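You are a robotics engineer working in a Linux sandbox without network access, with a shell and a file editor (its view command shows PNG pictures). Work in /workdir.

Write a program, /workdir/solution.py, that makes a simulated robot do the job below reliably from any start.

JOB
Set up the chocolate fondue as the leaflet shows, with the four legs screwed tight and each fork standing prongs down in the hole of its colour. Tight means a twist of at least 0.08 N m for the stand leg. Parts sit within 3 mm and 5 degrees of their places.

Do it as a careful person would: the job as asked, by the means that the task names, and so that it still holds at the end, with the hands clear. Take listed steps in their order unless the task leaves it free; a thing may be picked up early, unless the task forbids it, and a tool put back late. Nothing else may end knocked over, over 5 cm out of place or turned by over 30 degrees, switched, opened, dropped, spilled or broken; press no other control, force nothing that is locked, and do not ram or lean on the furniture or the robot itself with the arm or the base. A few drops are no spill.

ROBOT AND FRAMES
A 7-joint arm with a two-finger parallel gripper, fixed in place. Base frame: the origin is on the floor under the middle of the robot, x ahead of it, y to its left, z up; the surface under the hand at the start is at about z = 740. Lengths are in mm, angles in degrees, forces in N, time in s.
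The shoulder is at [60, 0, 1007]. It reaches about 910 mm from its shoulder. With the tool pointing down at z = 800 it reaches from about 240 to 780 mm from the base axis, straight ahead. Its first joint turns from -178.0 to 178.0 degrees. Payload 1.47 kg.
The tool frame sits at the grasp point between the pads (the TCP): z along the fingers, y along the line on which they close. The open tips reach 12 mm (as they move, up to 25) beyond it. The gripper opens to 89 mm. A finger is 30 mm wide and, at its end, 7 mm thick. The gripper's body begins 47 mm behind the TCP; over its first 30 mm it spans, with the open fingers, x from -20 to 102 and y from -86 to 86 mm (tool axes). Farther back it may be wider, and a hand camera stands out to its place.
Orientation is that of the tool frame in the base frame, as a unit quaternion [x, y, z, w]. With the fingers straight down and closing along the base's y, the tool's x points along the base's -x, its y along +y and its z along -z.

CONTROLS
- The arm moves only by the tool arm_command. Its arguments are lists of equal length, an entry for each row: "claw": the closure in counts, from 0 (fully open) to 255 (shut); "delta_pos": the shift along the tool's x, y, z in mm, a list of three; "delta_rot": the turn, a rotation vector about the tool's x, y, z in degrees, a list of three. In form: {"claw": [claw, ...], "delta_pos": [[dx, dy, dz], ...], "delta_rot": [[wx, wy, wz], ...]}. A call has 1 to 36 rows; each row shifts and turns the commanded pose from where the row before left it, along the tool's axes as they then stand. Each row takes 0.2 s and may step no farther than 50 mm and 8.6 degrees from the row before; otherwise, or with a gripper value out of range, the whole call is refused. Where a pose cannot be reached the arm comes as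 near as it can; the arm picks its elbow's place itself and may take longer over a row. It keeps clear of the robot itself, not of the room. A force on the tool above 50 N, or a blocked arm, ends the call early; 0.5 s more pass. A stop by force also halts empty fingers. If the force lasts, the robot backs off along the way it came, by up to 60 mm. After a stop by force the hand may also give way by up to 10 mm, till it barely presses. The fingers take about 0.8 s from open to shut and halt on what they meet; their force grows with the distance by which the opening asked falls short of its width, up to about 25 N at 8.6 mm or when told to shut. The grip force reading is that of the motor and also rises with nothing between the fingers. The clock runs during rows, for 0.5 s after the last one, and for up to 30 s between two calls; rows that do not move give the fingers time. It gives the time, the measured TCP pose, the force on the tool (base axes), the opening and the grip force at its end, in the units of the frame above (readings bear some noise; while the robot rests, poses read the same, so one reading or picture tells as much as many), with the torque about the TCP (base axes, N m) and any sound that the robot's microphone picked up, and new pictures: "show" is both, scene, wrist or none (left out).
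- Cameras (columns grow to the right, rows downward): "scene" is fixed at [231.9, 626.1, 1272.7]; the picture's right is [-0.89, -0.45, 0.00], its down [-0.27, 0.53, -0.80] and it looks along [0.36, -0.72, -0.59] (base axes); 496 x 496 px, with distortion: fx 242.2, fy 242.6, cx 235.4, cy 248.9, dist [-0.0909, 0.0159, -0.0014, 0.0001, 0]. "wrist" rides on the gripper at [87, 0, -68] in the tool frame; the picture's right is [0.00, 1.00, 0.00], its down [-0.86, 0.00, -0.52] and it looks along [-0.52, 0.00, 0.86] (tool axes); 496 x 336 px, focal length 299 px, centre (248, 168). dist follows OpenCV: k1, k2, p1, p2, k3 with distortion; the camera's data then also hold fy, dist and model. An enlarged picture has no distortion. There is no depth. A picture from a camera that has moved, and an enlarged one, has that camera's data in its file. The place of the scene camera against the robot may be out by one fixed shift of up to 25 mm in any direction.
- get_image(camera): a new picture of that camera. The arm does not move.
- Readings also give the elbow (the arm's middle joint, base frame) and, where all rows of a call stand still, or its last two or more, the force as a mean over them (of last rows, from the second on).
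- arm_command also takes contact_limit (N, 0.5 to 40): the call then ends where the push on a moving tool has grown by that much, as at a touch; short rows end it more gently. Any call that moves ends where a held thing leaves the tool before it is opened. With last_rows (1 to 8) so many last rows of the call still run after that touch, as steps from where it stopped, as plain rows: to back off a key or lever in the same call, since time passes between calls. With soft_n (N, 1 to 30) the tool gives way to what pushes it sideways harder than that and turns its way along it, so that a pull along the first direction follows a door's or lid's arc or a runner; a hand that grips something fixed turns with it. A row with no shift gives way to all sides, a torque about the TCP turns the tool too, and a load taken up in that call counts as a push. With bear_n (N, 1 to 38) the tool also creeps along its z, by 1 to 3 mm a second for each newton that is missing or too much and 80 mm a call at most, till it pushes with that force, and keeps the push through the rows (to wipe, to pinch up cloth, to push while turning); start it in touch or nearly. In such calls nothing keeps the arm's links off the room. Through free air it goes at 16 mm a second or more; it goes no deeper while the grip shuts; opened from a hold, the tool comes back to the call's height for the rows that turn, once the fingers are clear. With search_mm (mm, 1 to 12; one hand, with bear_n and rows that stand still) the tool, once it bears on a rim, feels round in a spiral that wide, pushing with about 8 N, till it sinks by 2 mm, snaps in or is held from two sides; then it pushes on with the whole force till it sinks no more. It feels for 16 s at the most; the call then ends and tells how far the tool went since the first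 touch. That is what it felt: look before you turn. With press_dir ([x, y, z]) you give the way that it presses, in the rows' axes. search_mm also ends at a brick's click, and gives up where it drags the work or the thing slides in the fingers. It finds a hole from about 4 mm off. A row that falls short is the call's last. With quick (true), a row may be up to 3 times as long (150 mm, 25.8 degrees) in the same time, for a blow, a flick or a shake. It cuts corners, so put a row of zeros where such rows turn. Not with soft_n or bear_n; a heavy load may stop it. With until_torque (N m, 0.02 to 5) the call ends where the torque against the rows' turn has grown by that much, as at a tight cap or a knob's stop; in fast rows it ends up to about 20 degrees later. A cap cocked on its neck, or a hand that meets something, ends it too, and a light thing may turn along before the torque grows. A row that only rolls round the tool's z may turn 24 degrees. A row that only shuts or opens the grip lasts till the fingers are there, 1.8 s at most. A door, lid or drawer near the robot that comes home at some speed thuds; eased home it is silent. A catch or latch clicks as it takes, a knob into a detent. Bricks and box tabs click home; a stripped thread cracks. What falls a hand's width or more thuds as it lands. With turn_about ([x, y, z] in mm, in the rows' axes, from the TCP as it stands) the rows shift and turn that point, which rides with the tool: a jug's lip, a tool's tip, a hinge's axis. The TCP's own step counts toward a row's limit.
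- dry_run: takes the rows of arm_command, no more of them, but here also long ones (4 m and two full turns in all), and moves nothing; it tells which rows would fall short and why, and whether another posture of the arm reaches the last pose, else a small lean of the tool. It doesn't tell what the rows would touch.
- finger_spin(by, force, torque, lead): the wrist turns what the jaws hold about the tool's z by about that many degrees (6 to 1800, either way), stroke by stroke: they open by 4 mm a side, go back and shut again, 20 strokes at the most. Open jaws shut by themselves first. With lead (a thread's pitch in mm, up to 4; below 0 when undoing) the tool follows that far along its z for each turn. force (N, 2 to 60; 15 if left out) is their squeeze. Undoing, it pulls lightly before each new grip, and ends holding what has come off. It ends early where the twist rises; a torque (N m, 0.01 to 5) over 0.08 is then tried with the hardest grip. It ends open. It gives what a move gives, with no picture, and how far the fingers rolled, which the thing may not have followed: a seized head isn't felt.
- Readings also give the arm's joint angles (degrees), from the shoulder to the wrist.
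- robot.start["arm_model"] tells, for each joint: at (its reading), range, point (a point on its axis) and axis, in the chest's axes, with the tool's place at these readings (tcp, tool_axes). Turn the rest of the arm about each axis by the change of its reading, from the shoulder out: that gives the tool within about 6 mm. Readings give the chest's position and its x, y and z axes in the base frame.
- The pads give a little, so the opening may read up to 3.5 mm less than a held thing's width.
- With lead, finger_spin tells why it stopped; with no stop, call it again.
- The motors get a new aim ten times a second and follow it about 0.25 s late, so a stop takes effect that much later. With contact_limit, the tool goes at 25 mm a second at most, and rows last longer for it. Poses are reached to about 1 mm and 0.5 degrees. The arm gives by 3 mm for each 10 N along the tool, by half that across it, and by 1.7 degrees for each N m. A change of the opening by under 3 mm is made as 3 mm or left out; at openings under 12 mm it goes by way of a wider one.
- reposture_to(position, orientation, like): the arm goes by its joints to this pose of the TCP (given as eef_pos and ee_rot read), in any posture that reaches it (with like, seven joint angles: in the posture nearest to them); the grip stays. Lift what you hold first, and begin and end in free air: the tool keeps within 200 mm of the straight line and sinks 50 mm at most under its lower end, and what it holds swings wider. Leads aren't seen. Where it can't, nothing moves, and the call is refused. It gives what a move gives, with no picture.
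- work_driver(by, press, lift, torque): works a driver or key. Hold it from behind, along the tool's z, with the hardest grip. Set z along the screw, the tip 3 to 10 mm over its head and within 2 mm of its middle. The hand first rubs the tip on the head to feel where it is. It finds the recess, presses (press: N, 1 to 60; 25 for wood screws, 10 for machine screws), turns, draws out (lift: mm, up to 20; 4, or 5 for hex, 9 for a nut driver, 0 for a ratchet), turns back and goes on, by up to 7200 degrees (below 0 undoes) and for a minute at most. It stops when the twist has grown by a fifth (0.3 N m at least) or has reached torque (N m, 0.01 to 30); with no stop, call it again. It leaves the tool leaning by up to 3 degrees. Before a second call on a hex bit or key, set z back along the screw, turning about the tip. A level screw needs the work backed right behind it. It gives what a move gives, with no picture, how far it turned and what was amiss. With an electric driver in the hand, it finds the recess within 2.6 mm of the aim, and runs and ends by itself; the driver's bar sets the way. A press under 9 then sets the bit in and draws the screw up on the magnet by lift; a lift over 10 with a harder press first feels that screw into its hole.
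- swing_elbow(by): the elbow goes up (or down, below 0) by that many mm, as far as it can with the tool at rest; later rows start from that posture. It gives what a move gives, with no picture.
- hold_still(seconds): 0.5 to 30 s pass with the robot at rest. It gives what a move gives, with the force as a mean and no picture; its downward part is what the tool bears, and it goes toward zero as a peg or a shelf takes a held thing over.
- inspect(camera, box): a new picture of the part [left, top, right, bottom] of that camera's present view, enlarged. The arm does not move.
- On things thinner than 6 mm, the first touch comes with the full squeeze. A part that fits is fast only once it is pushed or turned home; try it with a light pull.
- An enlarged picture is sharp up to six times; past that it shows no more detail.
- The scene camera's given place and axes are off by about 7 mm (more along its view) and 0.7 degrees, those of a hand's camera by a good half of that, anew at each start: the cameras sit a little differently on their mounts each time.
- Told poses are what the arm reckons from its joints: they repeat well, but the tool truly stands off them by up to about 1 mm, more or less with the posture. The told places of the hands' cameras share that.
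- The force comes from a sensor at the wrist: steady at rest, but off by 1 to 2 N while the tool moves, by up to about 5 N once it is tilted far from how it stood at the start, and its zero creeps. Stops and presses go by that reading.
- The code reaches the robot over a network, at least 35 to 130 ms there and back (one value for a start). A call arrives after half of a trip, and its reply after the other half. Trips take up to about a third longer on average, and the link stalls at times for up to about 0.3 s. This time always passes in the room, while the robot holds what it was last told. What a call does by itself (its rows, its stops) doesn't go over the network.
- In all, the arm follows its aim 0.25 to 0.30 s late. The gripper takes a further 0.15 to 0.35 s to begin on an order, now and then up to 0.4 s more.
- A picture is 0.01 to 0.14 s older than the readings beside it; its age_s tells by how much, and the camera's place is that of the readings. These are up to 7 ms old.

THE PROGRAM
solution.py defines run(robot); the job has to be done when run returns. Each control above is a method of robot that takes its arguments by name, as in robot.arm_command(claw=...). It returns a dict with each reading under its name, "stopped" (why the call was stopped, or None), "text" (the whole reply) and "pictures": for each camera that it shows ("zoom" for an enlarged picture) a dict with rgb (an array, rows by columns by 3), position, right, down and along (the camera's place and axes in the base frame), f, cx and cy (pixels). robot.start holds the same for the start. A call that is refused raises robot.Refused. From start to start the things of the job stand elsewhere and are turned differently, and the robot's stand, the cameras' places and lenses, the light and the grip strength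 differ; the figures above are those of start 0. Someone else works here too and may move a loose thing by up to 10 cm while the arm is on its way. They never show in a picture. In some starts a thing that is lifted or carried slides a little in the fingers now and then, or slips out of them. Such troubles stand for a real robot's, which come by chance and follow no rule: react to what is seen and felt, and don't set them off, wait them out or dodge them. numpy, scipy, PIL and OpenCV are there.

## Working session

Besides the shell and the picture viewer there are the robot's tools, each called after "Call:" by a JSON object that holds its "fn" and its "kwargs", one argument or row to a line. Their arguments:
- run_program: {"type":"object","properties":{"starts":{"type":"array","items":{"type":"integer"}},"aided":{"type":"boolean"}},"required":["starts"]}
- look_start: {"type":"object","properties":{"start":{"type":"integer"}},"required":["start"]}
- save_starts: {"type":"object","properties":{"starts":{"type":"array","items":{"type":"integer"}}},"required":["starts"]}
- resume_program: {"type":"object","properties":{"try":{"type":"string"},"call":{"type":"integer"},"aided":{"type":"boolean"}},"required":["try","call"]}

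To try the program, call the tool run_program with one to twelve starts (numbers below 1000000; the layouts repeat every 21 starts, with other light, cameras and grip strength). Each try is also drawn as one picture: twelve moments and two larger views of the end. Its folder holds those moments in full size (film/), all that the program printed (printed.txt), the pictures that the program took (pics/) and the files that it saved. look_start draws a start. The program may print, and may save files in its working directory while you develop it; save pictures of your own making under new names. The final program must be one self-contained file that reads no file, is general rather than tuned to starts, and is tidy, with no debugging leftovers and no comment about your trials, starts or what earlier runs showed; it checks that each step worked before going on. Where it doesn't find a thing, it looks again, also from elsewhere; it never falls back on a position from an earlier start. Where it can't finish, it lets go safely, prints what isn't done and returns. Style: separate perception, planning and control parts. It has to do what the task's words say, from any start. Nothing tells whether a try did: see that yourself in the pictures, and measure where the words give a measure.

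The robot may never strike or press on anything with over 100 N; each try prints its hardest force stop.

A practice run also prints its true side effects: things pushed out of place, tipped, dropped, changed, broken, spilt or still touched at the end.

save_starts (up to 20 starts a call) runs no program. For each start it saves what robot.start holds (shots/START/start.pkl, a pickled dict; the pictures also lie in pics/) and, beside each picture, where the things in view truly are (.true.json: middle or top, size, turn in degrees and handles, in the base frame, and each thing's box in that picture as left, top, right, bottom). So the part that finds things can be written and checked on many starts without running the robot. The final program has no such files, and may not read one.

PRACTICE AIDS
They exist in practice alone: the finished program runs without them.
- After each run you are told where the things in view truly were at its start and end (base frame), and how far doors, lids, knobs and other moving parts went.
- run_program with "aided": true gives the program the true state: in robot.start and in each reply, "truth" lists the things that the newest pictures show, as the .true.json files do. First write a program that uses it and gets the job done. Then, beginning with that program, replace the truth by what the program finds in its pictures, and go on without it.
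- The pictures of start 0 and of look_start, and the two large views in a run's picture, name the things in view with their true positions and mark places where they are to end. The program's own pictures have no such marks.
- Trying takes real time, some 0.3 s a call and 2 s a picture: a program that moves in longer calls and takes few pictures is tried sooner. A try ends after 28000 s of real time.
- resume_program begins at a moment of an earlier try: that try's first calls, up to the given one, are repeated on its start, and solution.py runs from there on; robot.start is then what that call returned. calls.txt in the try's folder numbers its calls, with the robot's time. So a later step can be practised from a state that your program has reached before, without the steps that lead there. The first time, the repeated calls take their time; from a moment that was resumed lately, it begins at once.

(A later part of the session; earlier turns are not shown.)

View /workdir/v/sheet0.png

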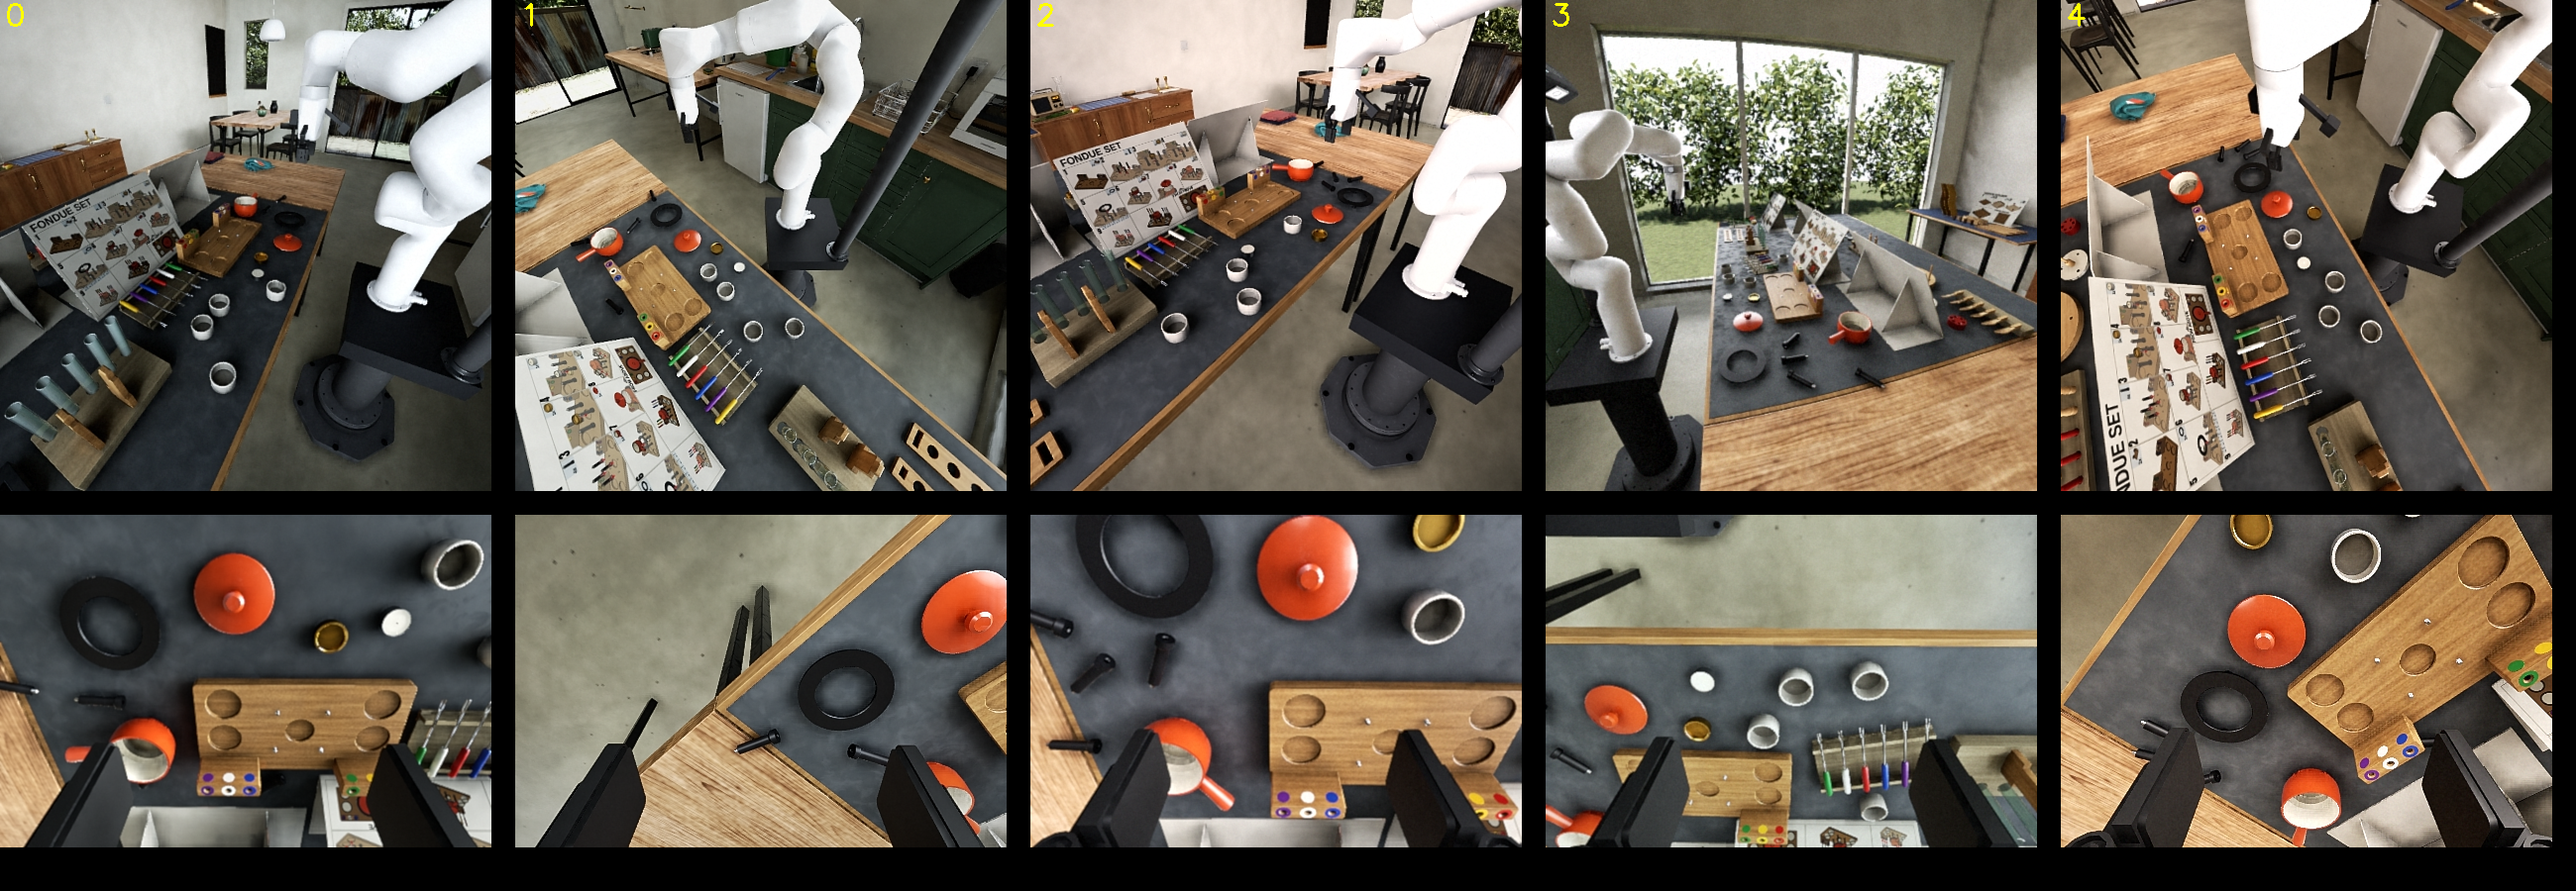

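View /workdir/v/sheet1.png

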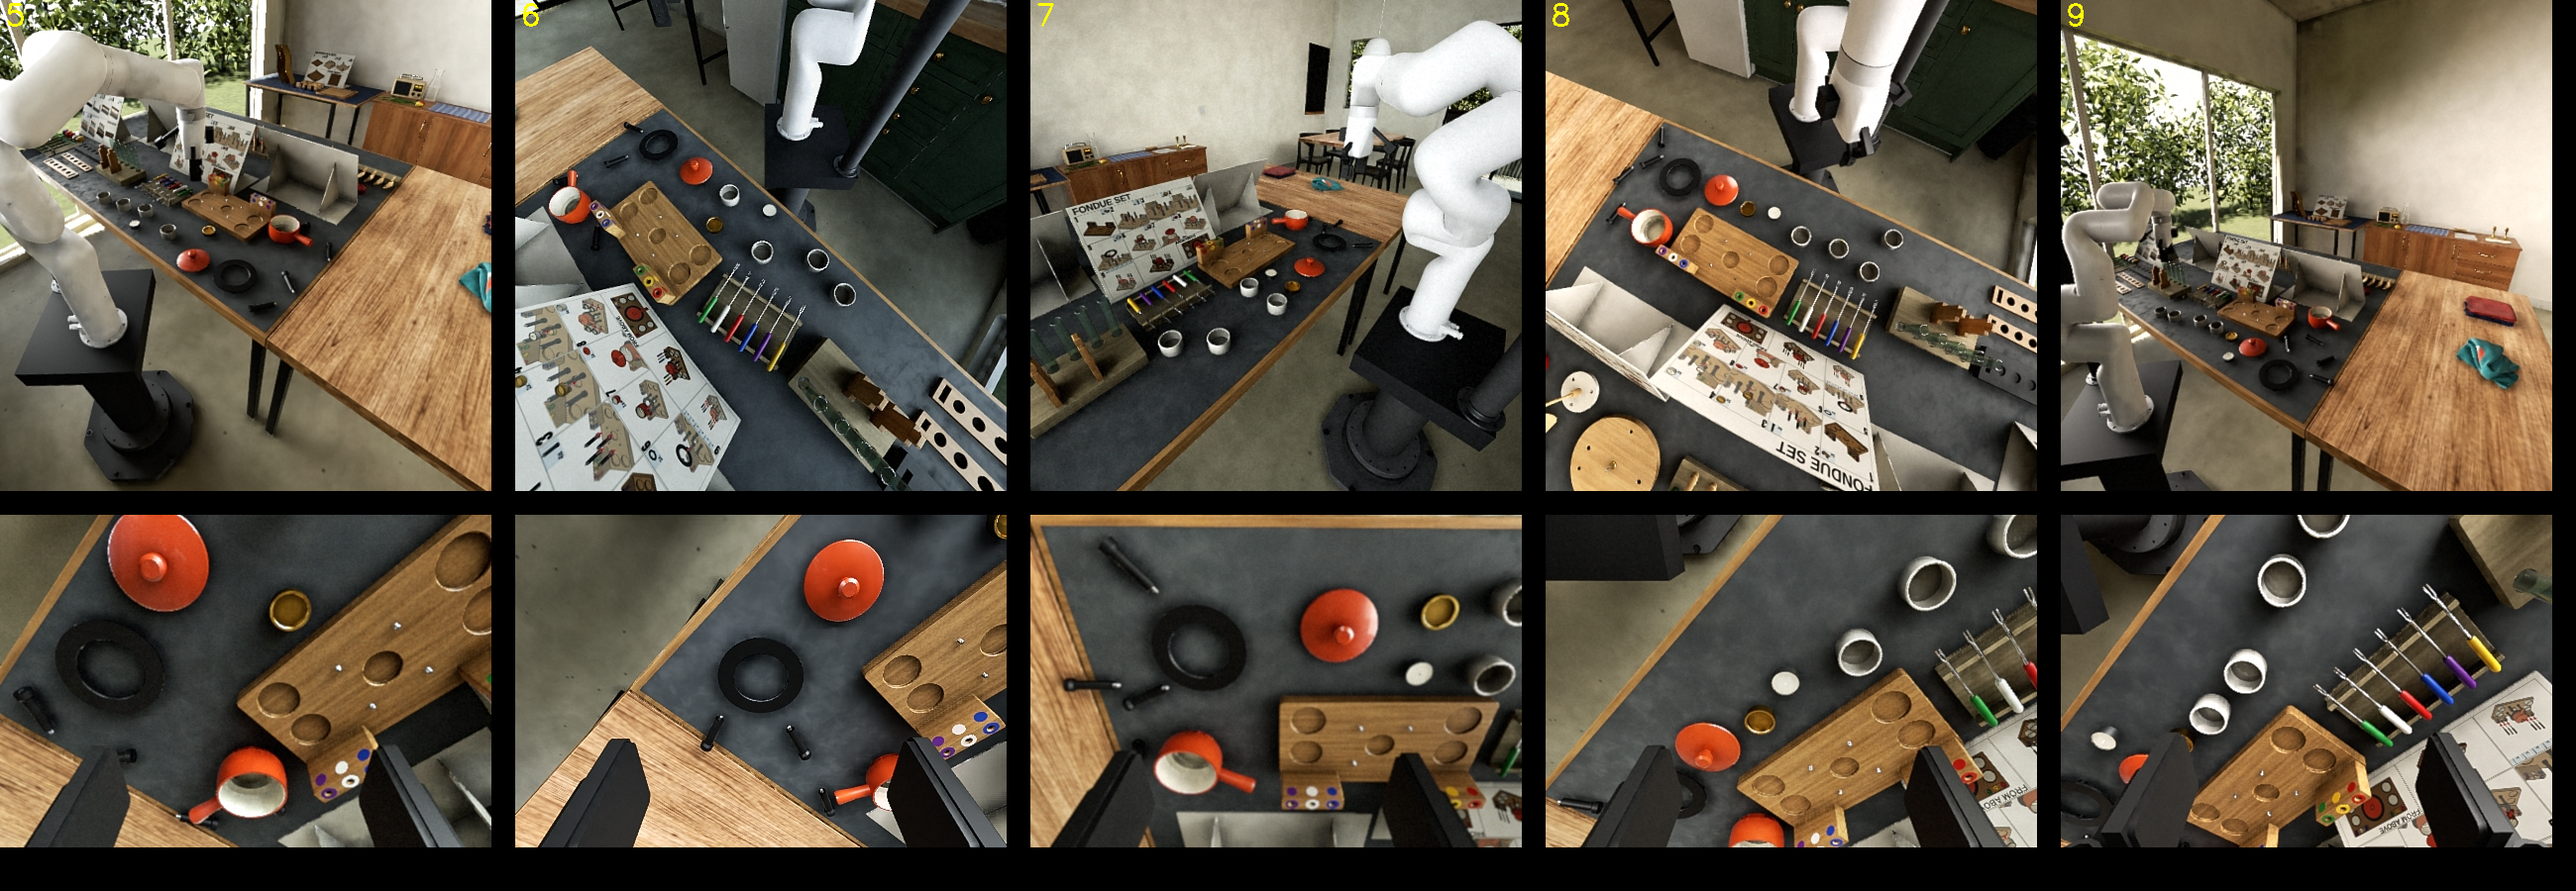

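View /workdir/v/sheet2.png

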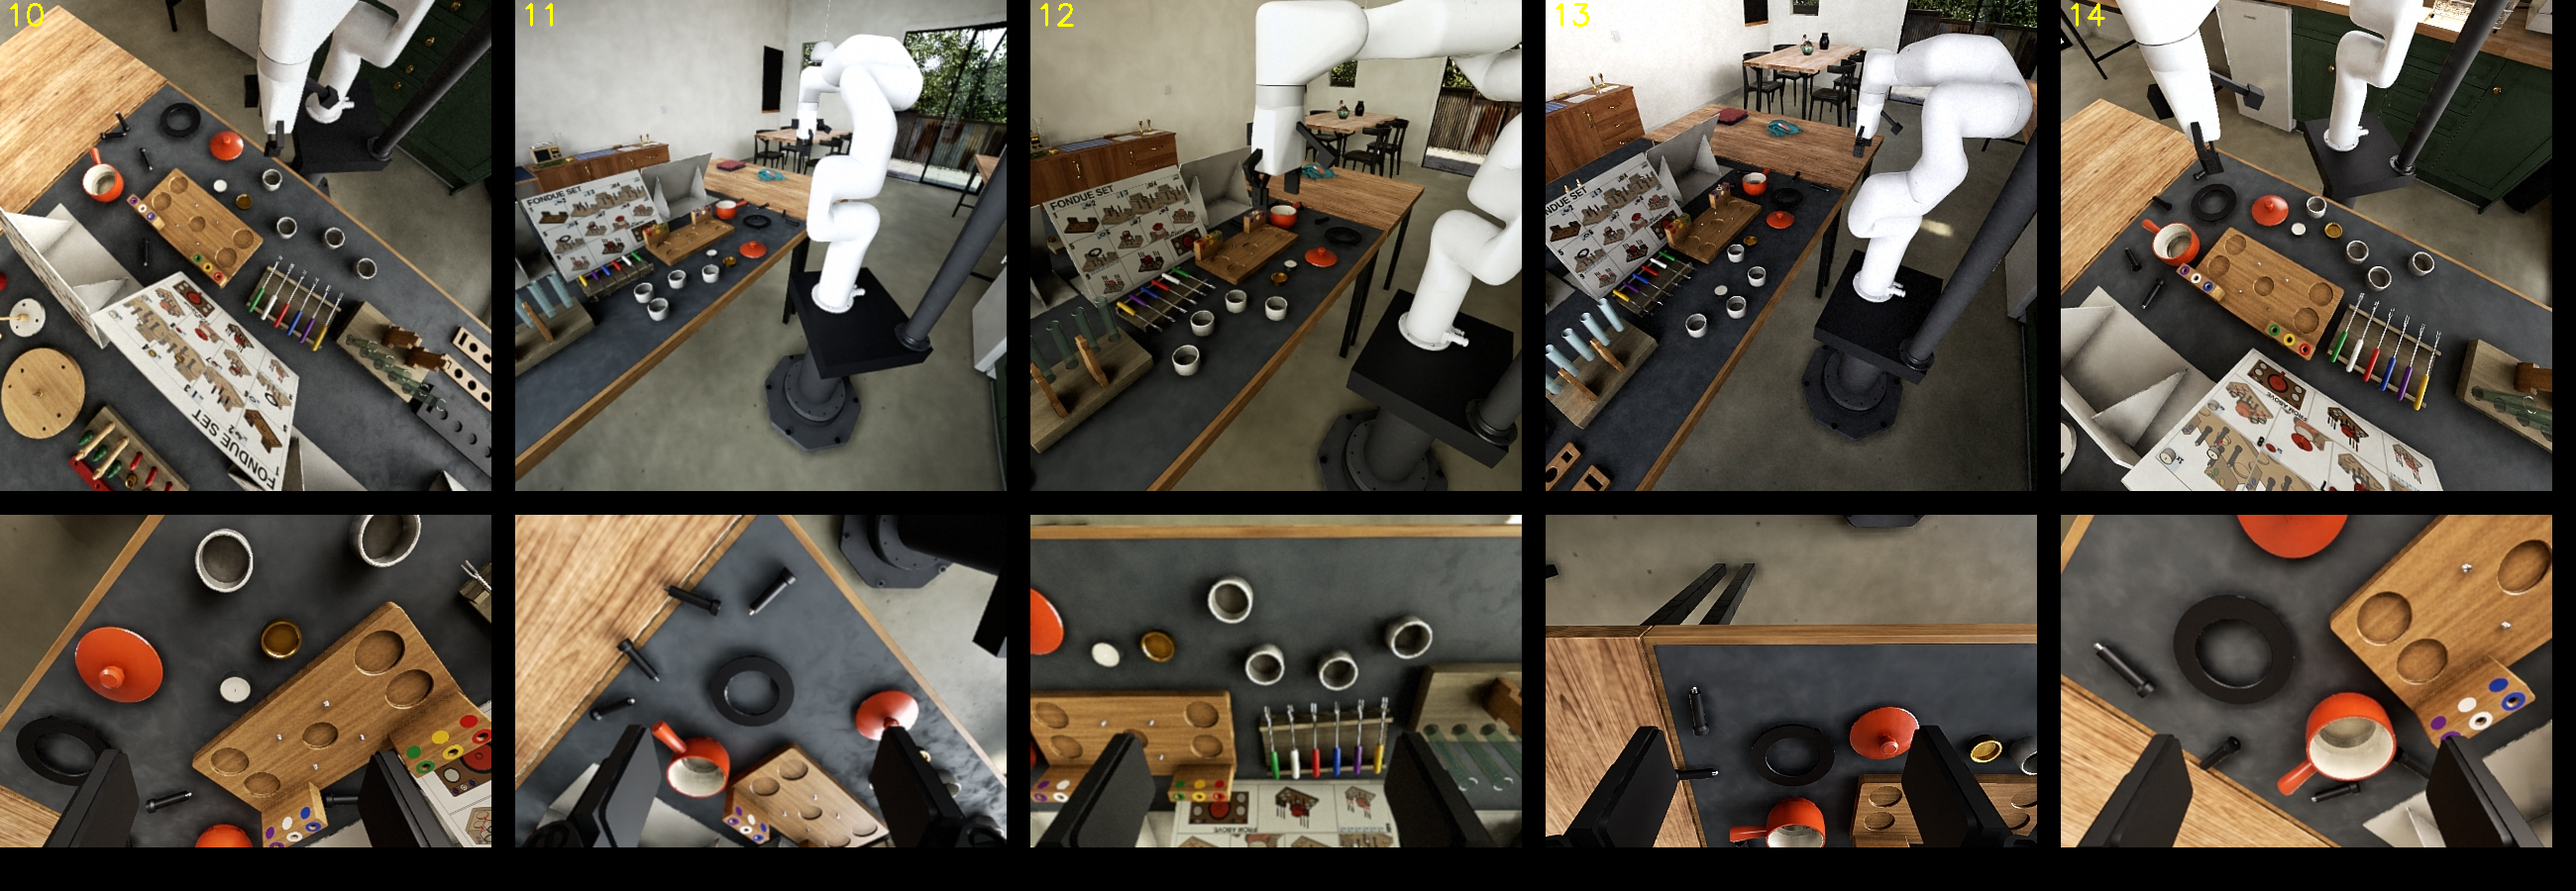

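View /workdir/v/sheet3.png

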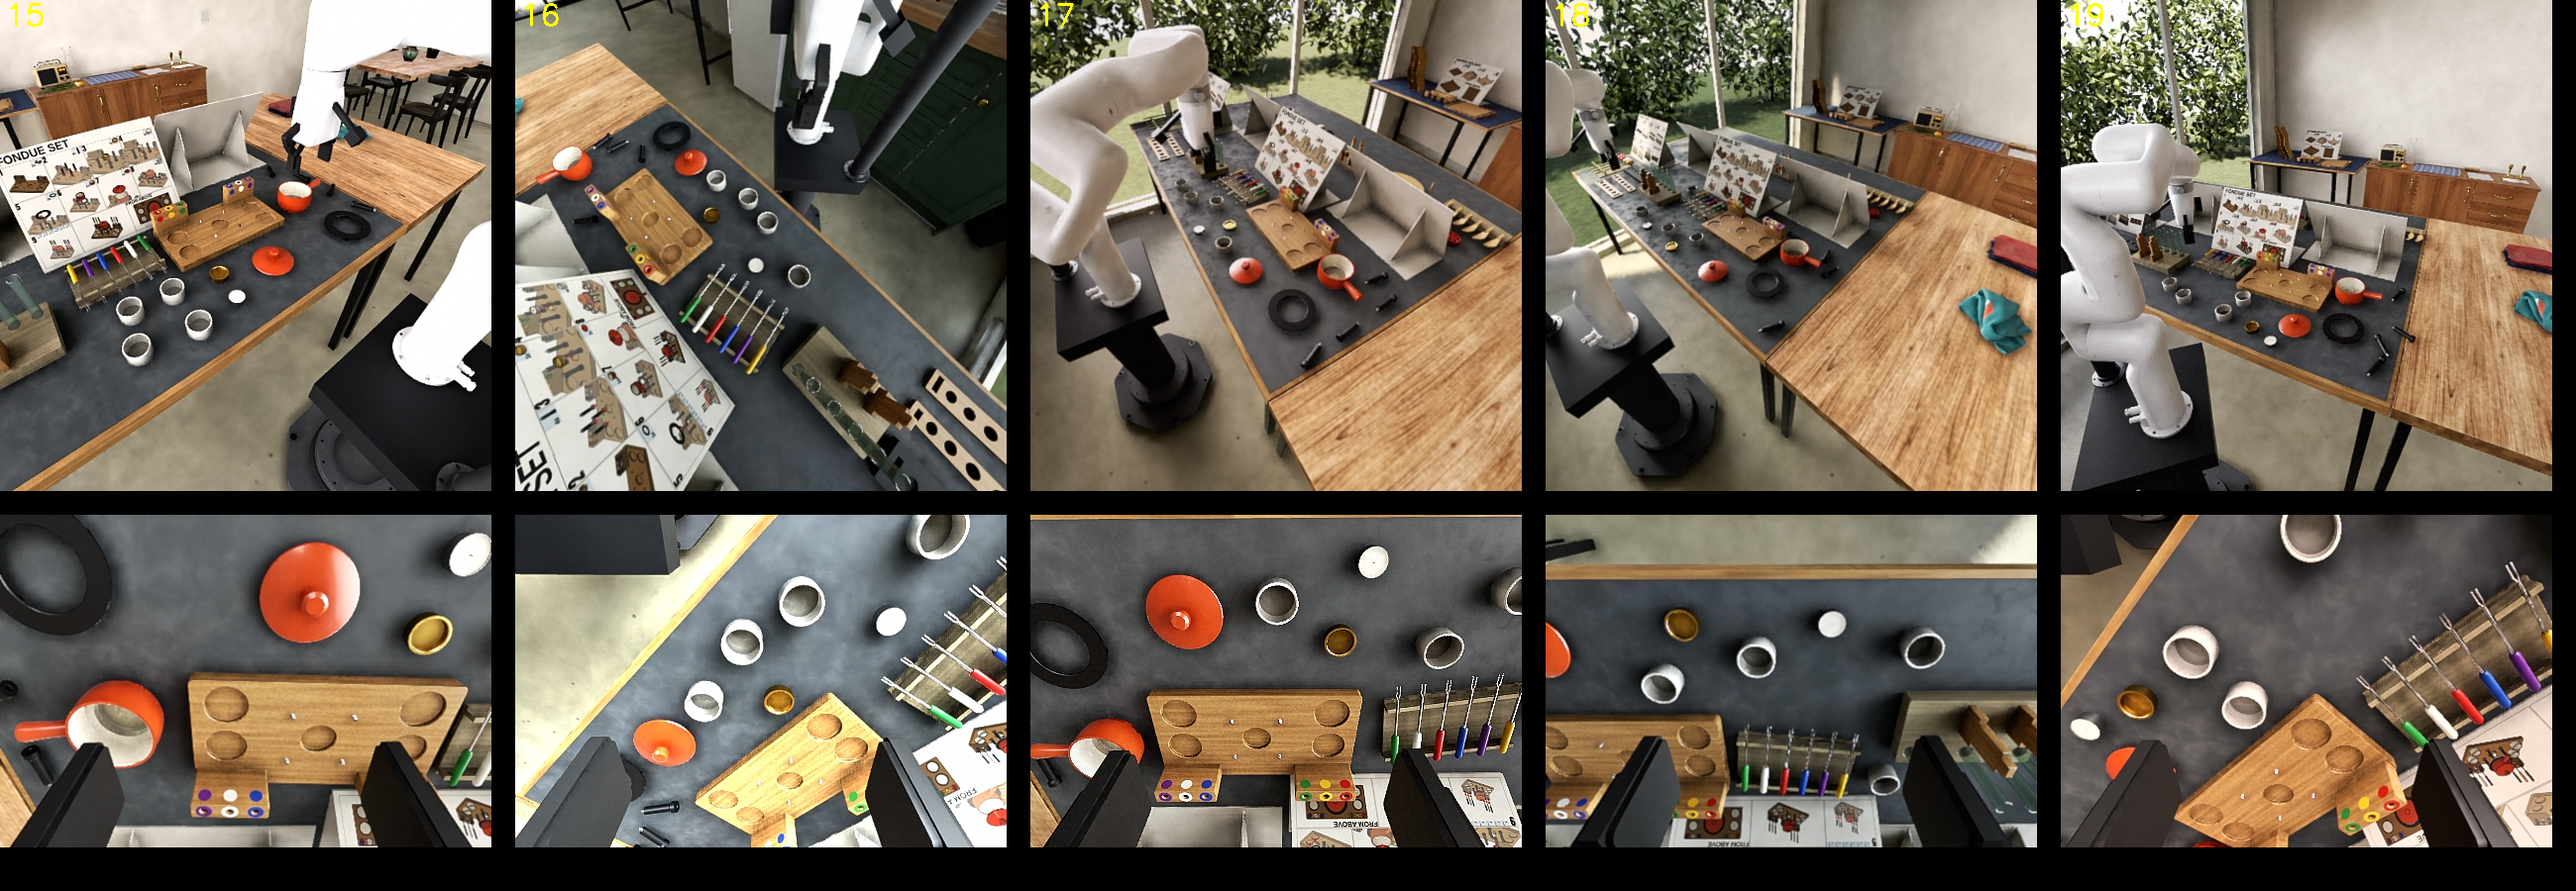

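```bash
cd /workdir; cat > lib0.py <<'E'
import numpy as np, cv2, pickle, time
from scipy.spatial.transform import Rotation as Rot

def unit(v):
    v=np.asarray(v,float); return v/np.linalg.norm(v)
def frame(z,x):
    z=unit(z); x=unit(np.asarray(x,float)-z*np.dot(x,z)); return np.column_stack([x,np.cross(z,x),z])
def down(yaw):
    return Rot.from_euler('z',yaw,degrees=True).as_matrix()@np.diag([-1.,1,-1])
CAM_P=np.array([87,0,-68.]); CAM_R=np.column_stack([[0,1,0],[-.856,0,-.517],[-.517,0,.856]])
class Arm:
    def __init__(s,robot):
        s.r=robot; s.claw=0; s.take(robot.start); s.n=0
    def take(s,r):
        s.last=r; s.p=np.array(r['eef_pos'],float); s.R=Rot.from_quat(r['ee_rot']).as_matrix(); return r
    def rows(s,p,R,step=40,ang=8):
        d=np.asarray(p,float)-s.p; w=Rot.from_matrix(s.R.T@R).as_rotvec(degrees=True)
        n=max(1,int(np.ceil(max(np.linalg.norm(d)/step,np.linalg.norm(w)/ang))))
        dp=[];dr=[];Rc=s.R
        for i in range(n):
            dp.append((Rc.T@d/n).tolist()); dr.append((w/n).tolist()); Rc=Rc@Rot.from_rotvec(w/n,degrees=True).as_matrix()
        return dp,dr
    def move(s,p,R=None,step=40,ang=8,**k):
        R=s.R if R is None else R
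        dp,dr=s.rows(p,R,step,ang)
        for i in range(0,len(dp),36):
            r=s.take(s.r.arm_command(claw=[s.claw]*len(dp[i:i+36]),delta_pos=dp[i:i+36],delta_rot=dr[i:i+36],**k))
            if r['stopped']: print('stopped',r['stopped']); break
        print('move',np.round(p,1),'err',np.round(s.p-p,1),round(np.degrees(Rot.from_matrix(s.R.T@R).magnitude()),2),r['joint angles'] if 'joint angles' in r else '')
        return r
    def grip(s,c,n=5):
        s.claw=c
        return s.take(s.r.arm_command(claw=[c]*n,delta_pos=[[0,0,0]]*n,delta_rot=[[0,0,0]]*n))
    def cam_to(s,target,along,dist,dn,**k):
        z=unit(along); y=unit(np.asarray(dn,float)-z*np.dot(dn,z)); Rc=np.column_stack([np.cross(y,z),y,z])
        R=Rot.from_matrix(Rc@CAM_R.T).as_matrix(); p=np.asarray(target)-z*dist-R@CAM_P
        return s.move(p,R,**k)
    def save(s,name,pic):
        pickle.dump(pic,open(name+'.pkl','wb')); cv2.imwrite(name+'.png',pic['rgb'][:,:,::-1])
    def snap(s,name):
        r=s.r.get_image(camera='wrist'); s.save(name,r['pictures']['wrist']); return r
    def zoom(s,name,box,cam='wrist'):
        r=s.r.inspect(camera=cam,box=[int(b) for b in box]); s.save(name,r['pictures']['zoom']); return r
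E
cat lib0.py > solution.py; cat >> solution.py <<'E'
def run(robot):
    a=Arm(robot)
    print(dir(robot))
    a.move([450,100,1050],down(0)); print(a.last['text'])
    a.cam_to([850,290,880],[0.8,0,-0.6],470,[0,0,1]); print(a.last['text'])
    r=a.snap('leaf'); print(r['text'], r.keys())
    for i,b in enumerate([[60,20,250,170],[240,20,430,170],[60,150,250,300],[240,150,430,300]]):
        r=a.zoom(f'leafz{i}',b); print(r['text'],{k:(v if k!='rgb' else v.shape) for k,v in r['pictures']['zoom'].items()})
E
```

```text
(no output)
```

Call:
{"fn": "run_program", "kwargs": {
  "starts": [0],
  "aided": true
}}

```text
start 0: the program ran to its end; ended at 4 s after 7 calls; force stops 0; side effects: none; picture: runs/003_start0/film.png
truly, at the start (base frame, mm): fondue board middle [635.0, -20.0, 782.0], turned -90.0 degrees; tea light holder middle [471.0, 9.0, 748.0], turned 108.0 degrees; tea light middle [447.0, 95.0, 749.0], turned 156.0 degrees; pot ring middle [458.0, -300.0, 747.0], turned -59.0 degrees; fondue pot middle [665.0, -318.0, 771.0], turned 0.0 degrees; fondue pot lid middle [415.0, -127.0, 760.0], turned 171.0 degrees; dipping dish middle [371.0, 141.0, 756.0], turned 14.0 degrees; dipping dish middle [386.0, 432.0, 756.0], turned 86.0 degrees; dipping dish middle [492.0, 262.0, 756.0], turned -96.0 degrees; dipping dish middle [494.0, 344.0, 756.0], turned 156.0 degrees; fondue fork middle [656.0, 272.0, 764.0], turned -92.0 degrees; fondue fork middle [659.0, 386.0, 764.0], turned -92.0 degrees; fondue fork middle [653.0, 196.0, 764.0], turned -92.0 degrees; fondue fork middle [657.0, 310.0, 764.0], turned -92.0 degrees; fondue fork middle [654.0, 234.0, 764.0], turned -92.0 degrees; fondue fork middle [658.0, 348.0, 764.0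], turned -92.0 degrees
truly, at the end (base frame, mm): fondue board middle [635.0, -20.0, 782.0], turned -90.0 degrees; tea light holder middle [471.0, 9.0, 748.0], turned 108.0 degrees; tea light middle [447.0, 95.0, 749.0], turned 156.0 degrees; pot ring middle [458.0, -300.0, 747.0], turned -59.0 degrees; fondue pot middle [665.0, -318.0, 771.0], turned 0.0 degrees; fondue pot lid middle [415.0, -127.0, 760.0], turned 171.0 degrees; dipping dish middle [371.0, 141.0, 756.0], turned 14.0 degrees; dipping dish middle [386.0, 432.0, 756.0], turned 86.0 degrees; dipping dish middle [492.0, 262.0, 756.0], turned -96.0 degrees; dipping dish middle [494.0, 344.0, 756.0], turned 156.0 degrees; fondue fork middle [656.0, 272.0, 764.0], turned -92.0 degrees; fondue fork middle [659.0, 386.0, 764.0], turned -92.0 degrees; fondue fork middle [653.0, 196.0, 764.0], turned -92.0 degrees; fondue fork middle [657.0, 310.0, 764.0], turned -92.0 degrees; fondue fork middle [654.0, 234.0, 764.0], turned -92.0 degrees; fondue fork middle [658.0, 348.0, 764.0], turned -92.0 degrees
, '__ne__', '__new__', '__reduce__', '__reduce_ex__', '__repr__', '__setattr__', '__sizeof__', '__static_attributes__', '__str__', '__subclasshook__', '__weakref__', '_answer', '_n', 'start']
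move [ 450  100 1050] err [-0.4  0.6 -0.8] 0.26 [-85.4, -64.9, 57.6, 113.6, 52.5, 105.9, 148.2]
clock: 1.8
eef_pos: [449.6, 100.6, 1049.2]
ee_rot: [0.0, 1.0, -0.002, -0.001]
wrist_force: [0.1, 0.3, 0.2]
ft_torque: [-0.04, 0.01, -0.01]
gripper_width: 88.9
grasp_force: 0.1
joint angles: [-85.4, -64.9, 57.6, 113.6, 52.5, 105.9, 148.2]
elbow: [84.0, 256.1, 1157.1]
joints allow a turn about the tool's z of: [40.0, -360.0]
chest position: [0.0, -0.1, 1006.8]
chest axes: [[1.0, 0.0, 0.0], [0.0, 1.0, 0.0], [0.0, 0.0, 1.0]]
move [ 580.1  290.  1131.5] err [ 0.2 -2.1  1.6] 0.34 [-93.6, -66.0, 63.3, 81.2, 70.0, 96.1, 174.8]
clock: 3.8
eef_pos: [580.3, 287.9, 1133.1]
ee_rot: [0.002, 0.982, 0.002, 0.19]
wrist_force: [-0.1, -0.1, 0.3]
ft_torque: [0.01, -0.01, -0.01]
gripper_width: 88.9
grasp_force: 0.0
joint angles: [-93.6, -66.0, 63.3, 81.2, 70.0, 96.1, 174.8]
elbow: [123.1, 254.9, 1148.1]
joints allow a turn about the tool's z of: [0.0, -360.0]
chest position: [0.0, -0.1, 1006.8]
chest axes: [[1.0, 0.0, 0.0], [0.0, 1.0, 0.0], [0.0, 0.0, 1.0]]
taken dict_keys(['stopped', 'text', 'taken', 'truth', 'pictures'])
2.24 times; it has an f, cx and cy of its own {'position': array([ 474.4,  288.6, 1163. ]), 'right': array([0.    , 1.    , 0.0056]), 'down': array([ 0.5999, -0.0045,  0.8001]), 'along': array([ 0.8001,  0.0034, -0.5999]), 'f': 668.9, 'cx': 456.3, 'cy': 331.5, 'age_s': 0.044, 'rgb': (336, 496, 3)}
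2.24 times; it has an f, cx and cy of its own {'position': array([ 474.4,  288.5, 1162.9]), 'right': array([0.    , 1.    , 0.0056]), 'down': array([ 0.5997, -0.0046,  0.8002]), 'along': array([ 0.8002,  0.0034, -0.5997]), 'f': 668.9, 'cx': 53.1, 'cy': 331.5, 'age_s': 0.037, 'rgb': (336, 496, 3)}
2.24 times; it has an f, cx and cy of its own {'position': array([ 474.5,  288.2, 1162.8]), 'right': array([4.e-04, 1.e+00, 6.e-03]), 'down': array([ 0.5997, -0.0051,  0.8003]), 'along': array([ 0.8003,  0.0033, -0.5997]), 'f': 668.9, 'cx': 456.3, 'cy': 40.3, 'age_s': 0.03, 'rgb': (336, 496, 3)}
2.24 times; it has an f, cx and cy of its own {'position': array([ 474.5,  288. , 1162.8]), 'right': array([4.0e-04, 1.0e+00, 6.2e-03]), 'down': array([ 0.5995, -0.0053,  0.8004]), 'along': array([ 0.8004,  0.0034, -0.5995]), 'f': 668.9, 'cx': 53.1, 'cy': 40.3, 'age_s': 0.034, 'rgb': (336, 496, 3)}
```

```bash
cd /workdir; ls runs/003_start0 runs/003_start0/*/; cat runs/003_start0/calls.txt | cut -c1-300; cat > mont.py <<'E'
import sys,cv2,numpy as np
# mont.py out cols scale files...
out,cols,sc=sys.argv[1],int(sys.argv[2]),float(sys.argv[3])
ims=[]
for f in sys.argv[4:]:
    im=cv2.imread(f)
    im=cv2.resize(im,None,fx=sc,fy=sc,interpolation=cv2.INTER_CUBIC if sc>1 else cv2.INTER_AREA)
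    cv2.putText(im,f.split('/')[-1][:-4],(3,14),0,0.45,(0,255,255),1); ims.append(im)
h=max(i.shape[0] for i in ims);w=max(i.shape[1] for i in ims)
rows=(len(ims)+cols-1)//cols
M=np.zeros((rows*h,cols*w,3),np.uint8)
for k,i in enumerate(ims): M[k//cols*h:k//cols*h+i.shape[0],k%cols*w:k%cols*w+i.shape[1]]=i
cv2.imwrite(out,M)
E
python3 mont.py v/a.png 2 1.3 $(find runs/003_start0 -name 'leaf*.png'|sort)
```

```text
runs/003_start0:
calls.txt
film
film.png
leaf.pkl
leaf.png
leafz0.pkl
leafz0.png
leafz1.pkl
leafz1.png
leafz2.pkl
leafz2.png
leafz3.pkl
leafz3.png
pics
printed.txt
solution.py

runs/003_start0/film/:
00_0s.png
01_0s.png
02_0s.png
03_0s.png
04_0s.png
05_0s.png
06_4s.png
07_4s.png
08_4s.png
09_4s.png
10_4s.png
11_4s.png

runs/003_start0/pics/:
000_scene.json
000_scene.png
000_wrist.json
000_wrist.png
003_wrist.json
003_wrist.png
004_zoom.json
004_zoom.png
005_zoom.json
005_zoom.png
006_zoom.json
006_zoom.png
007_zoom.json
007_zoom.png
1 1.8 s arm_command
2 3.8 s arm_command
3 3.8 s get_image
4 3.9 s inspect
5 4.0 s inspect
6 4.0 s inspect
7 4.1 s inspect
```

View /workdir/v/a.png

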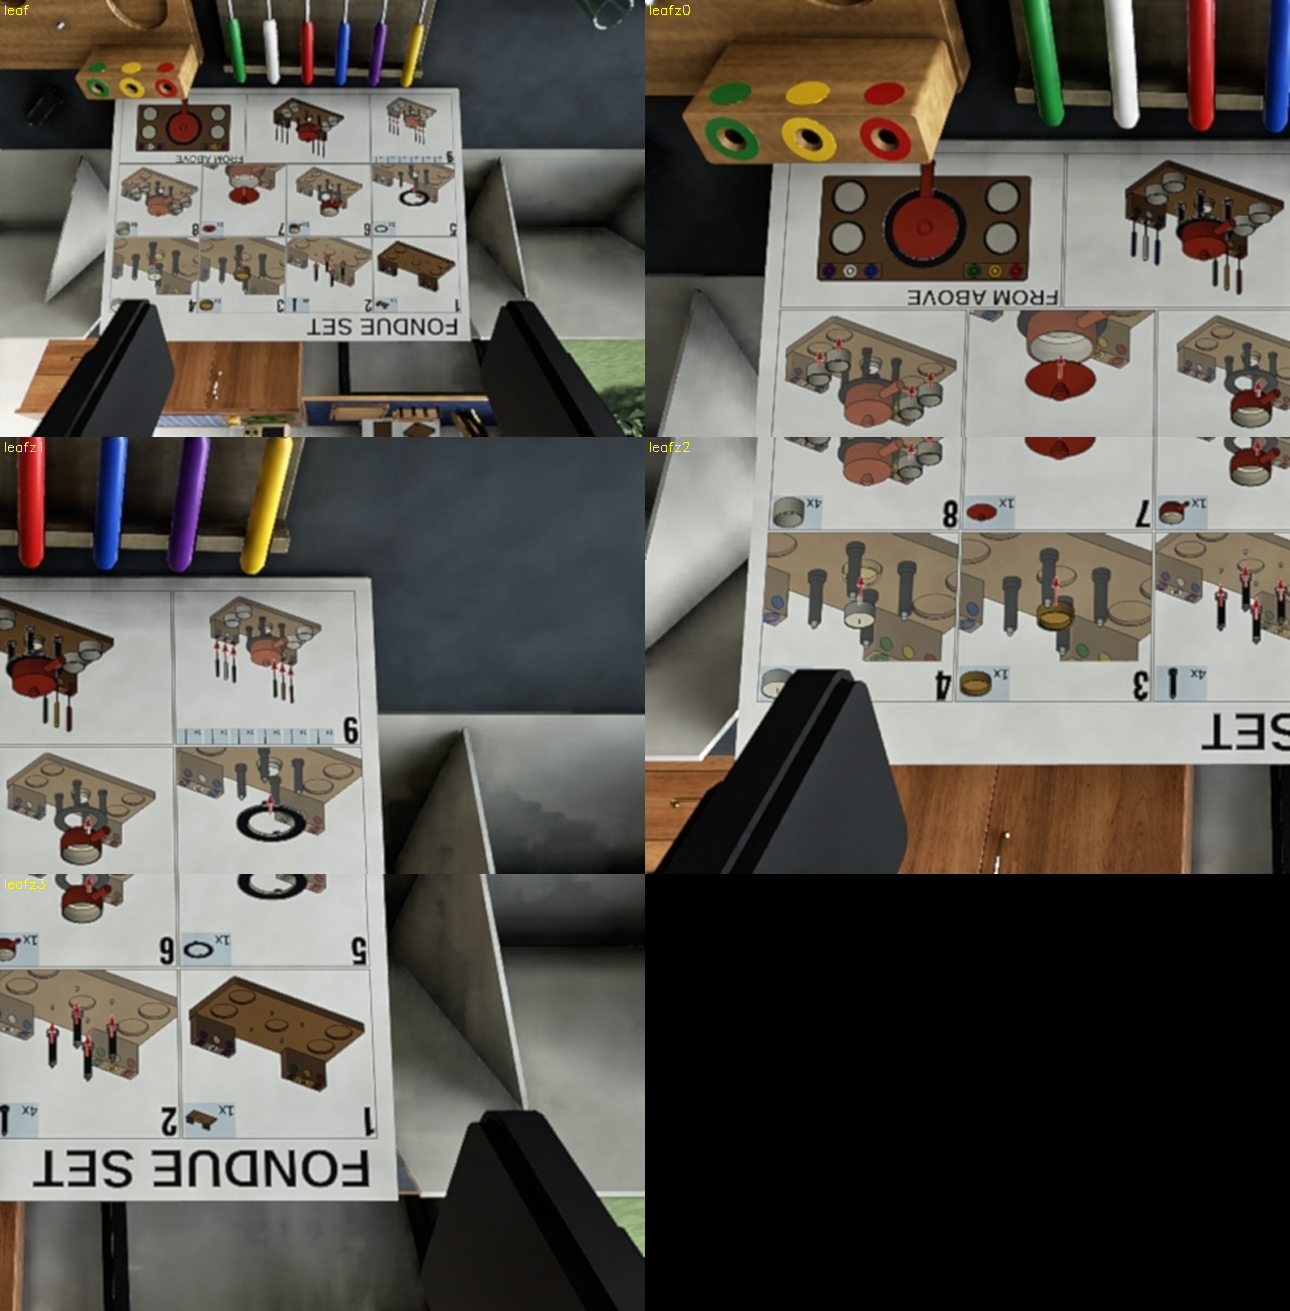

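```bash
cd /workdir; cat lib0.py > solution.py; cat >> solution.py <<'E'
def proj(pic,P):
    d=np.asarray(P,float)-pic['position']; z=d@pic['along']
    return np.array([pic['cx']+pic['f']*(d@pic['right'])/z, pic['cy']+pic['f']*(d@pic['down'])/z])
def zoom_at(a,name,pic,P,w):
    u,v=proj(pic,P); h=w*336/496
    u=np.clip(u,w/2,496-w/2); v=np.clip(v,h/2,336-h/2)
    return a.zoom(name,[u-w/2,v-h/2,u+w/2,v+h/2])
def run(robot):
    a=Arm(robot)
    a.move([450,100,1050],down(0))
    a.cam_to([850,290,880],[0.8,0,-0.6],470,[0,0,1]); robot.hold_still(seconds=1)
    for j,v in enumerate([96,152,205]):
        for i,u in enumerate([128,187,252,318]):
            a.zoom(f'p{j}{i}',[u-45,v-31,u+45,v+31])
    a.move([500,-20,1000],down(0))
    a.cam_to([635,-20,760],[0.2,0,-1],330,[1,0,0]); robot.hold_still(seconds=1)
    pic=a.snap('board')['pictures']['wrist']
    zoom_at(a,'bz0',pic,[625,-20,760],130); zoom_at(a,'bz1',pic,[710,-140,820],130);zoom_at(a,'bz2',pic,[710,100,820],130);zoom_at(a,'bz3',pic,[760,-20,750],130)
    a.move([500,-300,1000],down(0))
    a.cam_to([560,-400,740],[0.2,0,-1],400,[1,0,0]); robot.hold_still(seconds=1)
    pic=a.snap('legs')['pictures']['wrist']
    zoom_at(a,'lz0',pic,[590,-330,750],83); zoom_at(a,'lz1',pic,[570,-470,750],83);zoom_at(a,'lz2',pic,[458,-300,750],170);zoom_at(a,'lz3',pic,[665,-318,770],170)
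    a.move([500,0,1000],down(0))
    a.cam_to([440,0,740],[0.5,0,-1],300,[1,0,0]); robot.hold_still(seconds=1)
    pic=a.snap('small')['pictures']['wrist']
    zoom_at(a,'sz0',pic,[471,9,750],100); zoom_at(a,'sz1',pic,[447,95,750],100);zoom_at(a,'sz2',pic,[415,-127,760],200);zoom_at(a,'sz3',pic,[371,141,756],140)
    a.move([550,200,1000],down(0))
    a.cam_to([656,290,764],[0.3,0,-1],300,[1,0,0]); robot.hold_still(seconds=1)
    pic=a.snap('forks')['pictures']['wrist']
    zoom_at(a,'fz0',pic,[600,250,764],120); zoom_at(a,'fz1',pic,[700,250,764],150)
E
```

```text
(no output)
```

Call:
{"fn": "run_program", "kwargs": {
  "starts": [0]
}}

```text
start 0: the program ran to its end; ended at 28 s after 45 calls; force stops 0; side effects: none; picture: runs/004_start0/film.png
truly, at the start (base frame, mm): fondue board middle [635.0, -20.0, 782.0], turned -90.0 degrees; tea light holder middle [471.0, 9.0, 748.0], turned 108.0 degrees; tea light middle [447.0, 95.0, 749.0], turned 156.0 degrees; pot ring middle [458.0, -300.0, 747.0], turned -59.0 degrees; fondue pot middle [665.0, -318.0, 771.0], turned 0.0 degrees; fondue pot lid middle [415.0, -127.0, 760.0], turned 171.0 degrees; dipping dish middle [371.0, 141.0, 756.0], turned 14.0 degrees; dipping dish middle [386.0, 432.0, 756.0], turned 86.0 degrees; dipping dish middle [492.0, 262.0, 756.0], turned -96.0 degrees; dipping dish middle [494.0, 344.0, 756.0], turned 156.0 degrees; fondue fork middle [656.0, 272.0, 764.0], turned -92.0 degrees; fondue fork middle [659.0, 386.0, 764.0], turned -92.0 degrees; fondue fork middle [653.0, 196.0, 764.0], turned -92.0 degrees; fondue fork middle [657.0, 310.0, 764.0], turned -92.0 degrees; fondue fork middle [654.0, 234.0, 764.0], turned -92.0 degrees; fondue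 fork middle [658.0, 348.0, 764.0], turned -92.0 degrees
truly, at the end (base frame, mm): fondue board middle [635.0, -20.0, 782.0], turned -90.0 degrees; tea light holder middle [471.0, 9.0, 748.0], turned 108.0 degrees; tea light middle [447.0, 95.0, 749.0], turned 156.0 degrees; pot ring middle [458.0, -300.0, 747.0], turned -59.0 degrees; fondue pot middle [665.0, -318.0, 771.0], turned 0.0 degrees; fondue pot lid middle [415.0, -127.0, 760.0], turned 171.0 degrees; dipping dish middle [371.0, 141.0, 756.0], turned 14.0 degrees; dipping dish middle [386.0, 432.0, 756.0], turned 86.0 degrees; dipping dish middle [492.0, 262.0, 756.0], turned -96.0 degrees; dipping dish middle [494.0, 344.0, 756.0], turned 156.0 degrees; fondue fork middle [656.0, 272.0, 764.0], turned -92.0 degrees; fondue fork middle [659.0, 386.0, 764.0], turned -92.0 degrees; fondue fork middle [653.0, 196.0, 764.0], turned -92.0 degrees; fondue fork middle [657.0, 310.0, 764.0], turned -92.0 degrees; fondue fork middle [654.0, 234.0, 764.0], turned -92.0 degrees; fondue fork middle [658.0, 348.0, 764.0], turned -92.0 degrees
move [ 450  100 1050] err [-0.4  0.4  0. ] 0.26 [-85.4, -64.7, 57.6, 113.5, 52.4, 105.8, 148.2]
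move [ 580.1  290.  1131.5] err [ 0.2 -1.7  0.7] 0.25 [-93.5, -66.1, 63.4, 81.1, 69.8, 96.0, 174.9]
move [ 500  -20 1000] err [ 1.3  1.4 -1.4] 0.58 [-103.9, -61.3, 68.0, 113.9, 55.2, 96.4, 134.1]
move [629.1 -20.  990.1] err [ 0.1 -1.8  0.2] 0.4 [-153.8, -61.7, 99.5, 47.5, 54.2, 120.2, 155.2]
move [ 500 -300 1000] err [0.  0.9 0.1] 0.28 [-151.5, -52.2, 85.0, 94.0, 51.9, 91.7, 112.1]
move [ 540.3 -400.  1038.8] err [-19.8  47.8 -18.8] 9.38 [-175.2, -55.8, 95.8, 63.6, 47.3, 105.1, 118.0]
move [ 500    0 1000] err [1.1 0.7 0.6] 0.36 [-102.5, -63.9, 66.9, 113.5, 56.7, 98.5, 136.3]
move [387.1   0.  933.6] err [-0.3 -1.2 -0.4] 0.46 [-86.2, -72.3, 62.4, 138.3, 54.6, 96.6, 129.3]
move [ 550  200 1000] err [ 1.2  0.6 -1.6] 0.54 [-98.7, -68.0, 73.4, 92.6, 66.1, 104.6, 162.5]
move [637.1 290.  963.8] err [-30.9 -33.6  13.3] 5.14 [-122.1, -74.4, 73.8, 58.9, 83.6, 120.8, 175.4]
```

```bash
cd /workdir; R=runs/004_start0; python3 -c "
import cv2,glob
for f in glob.glob('$R/p??.png'):
    cv2.imwrite(f,cv2.imread(f)[::-1,::-1])
"; python3 mont.py v/a.png 4 1 $R/p2{3,2,1,0}.png $R/p1{3,2,1,0}.png $R/p0{3,2,1,0}.png;  python3 mont.py v/b.png 4 1 $R/board.png $R/bz?.png $R/legs.png $R/lz?.png $R/small.png $R/sz?.png $R/forks.png $R/fz?.png
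```

```text
(no output)
```

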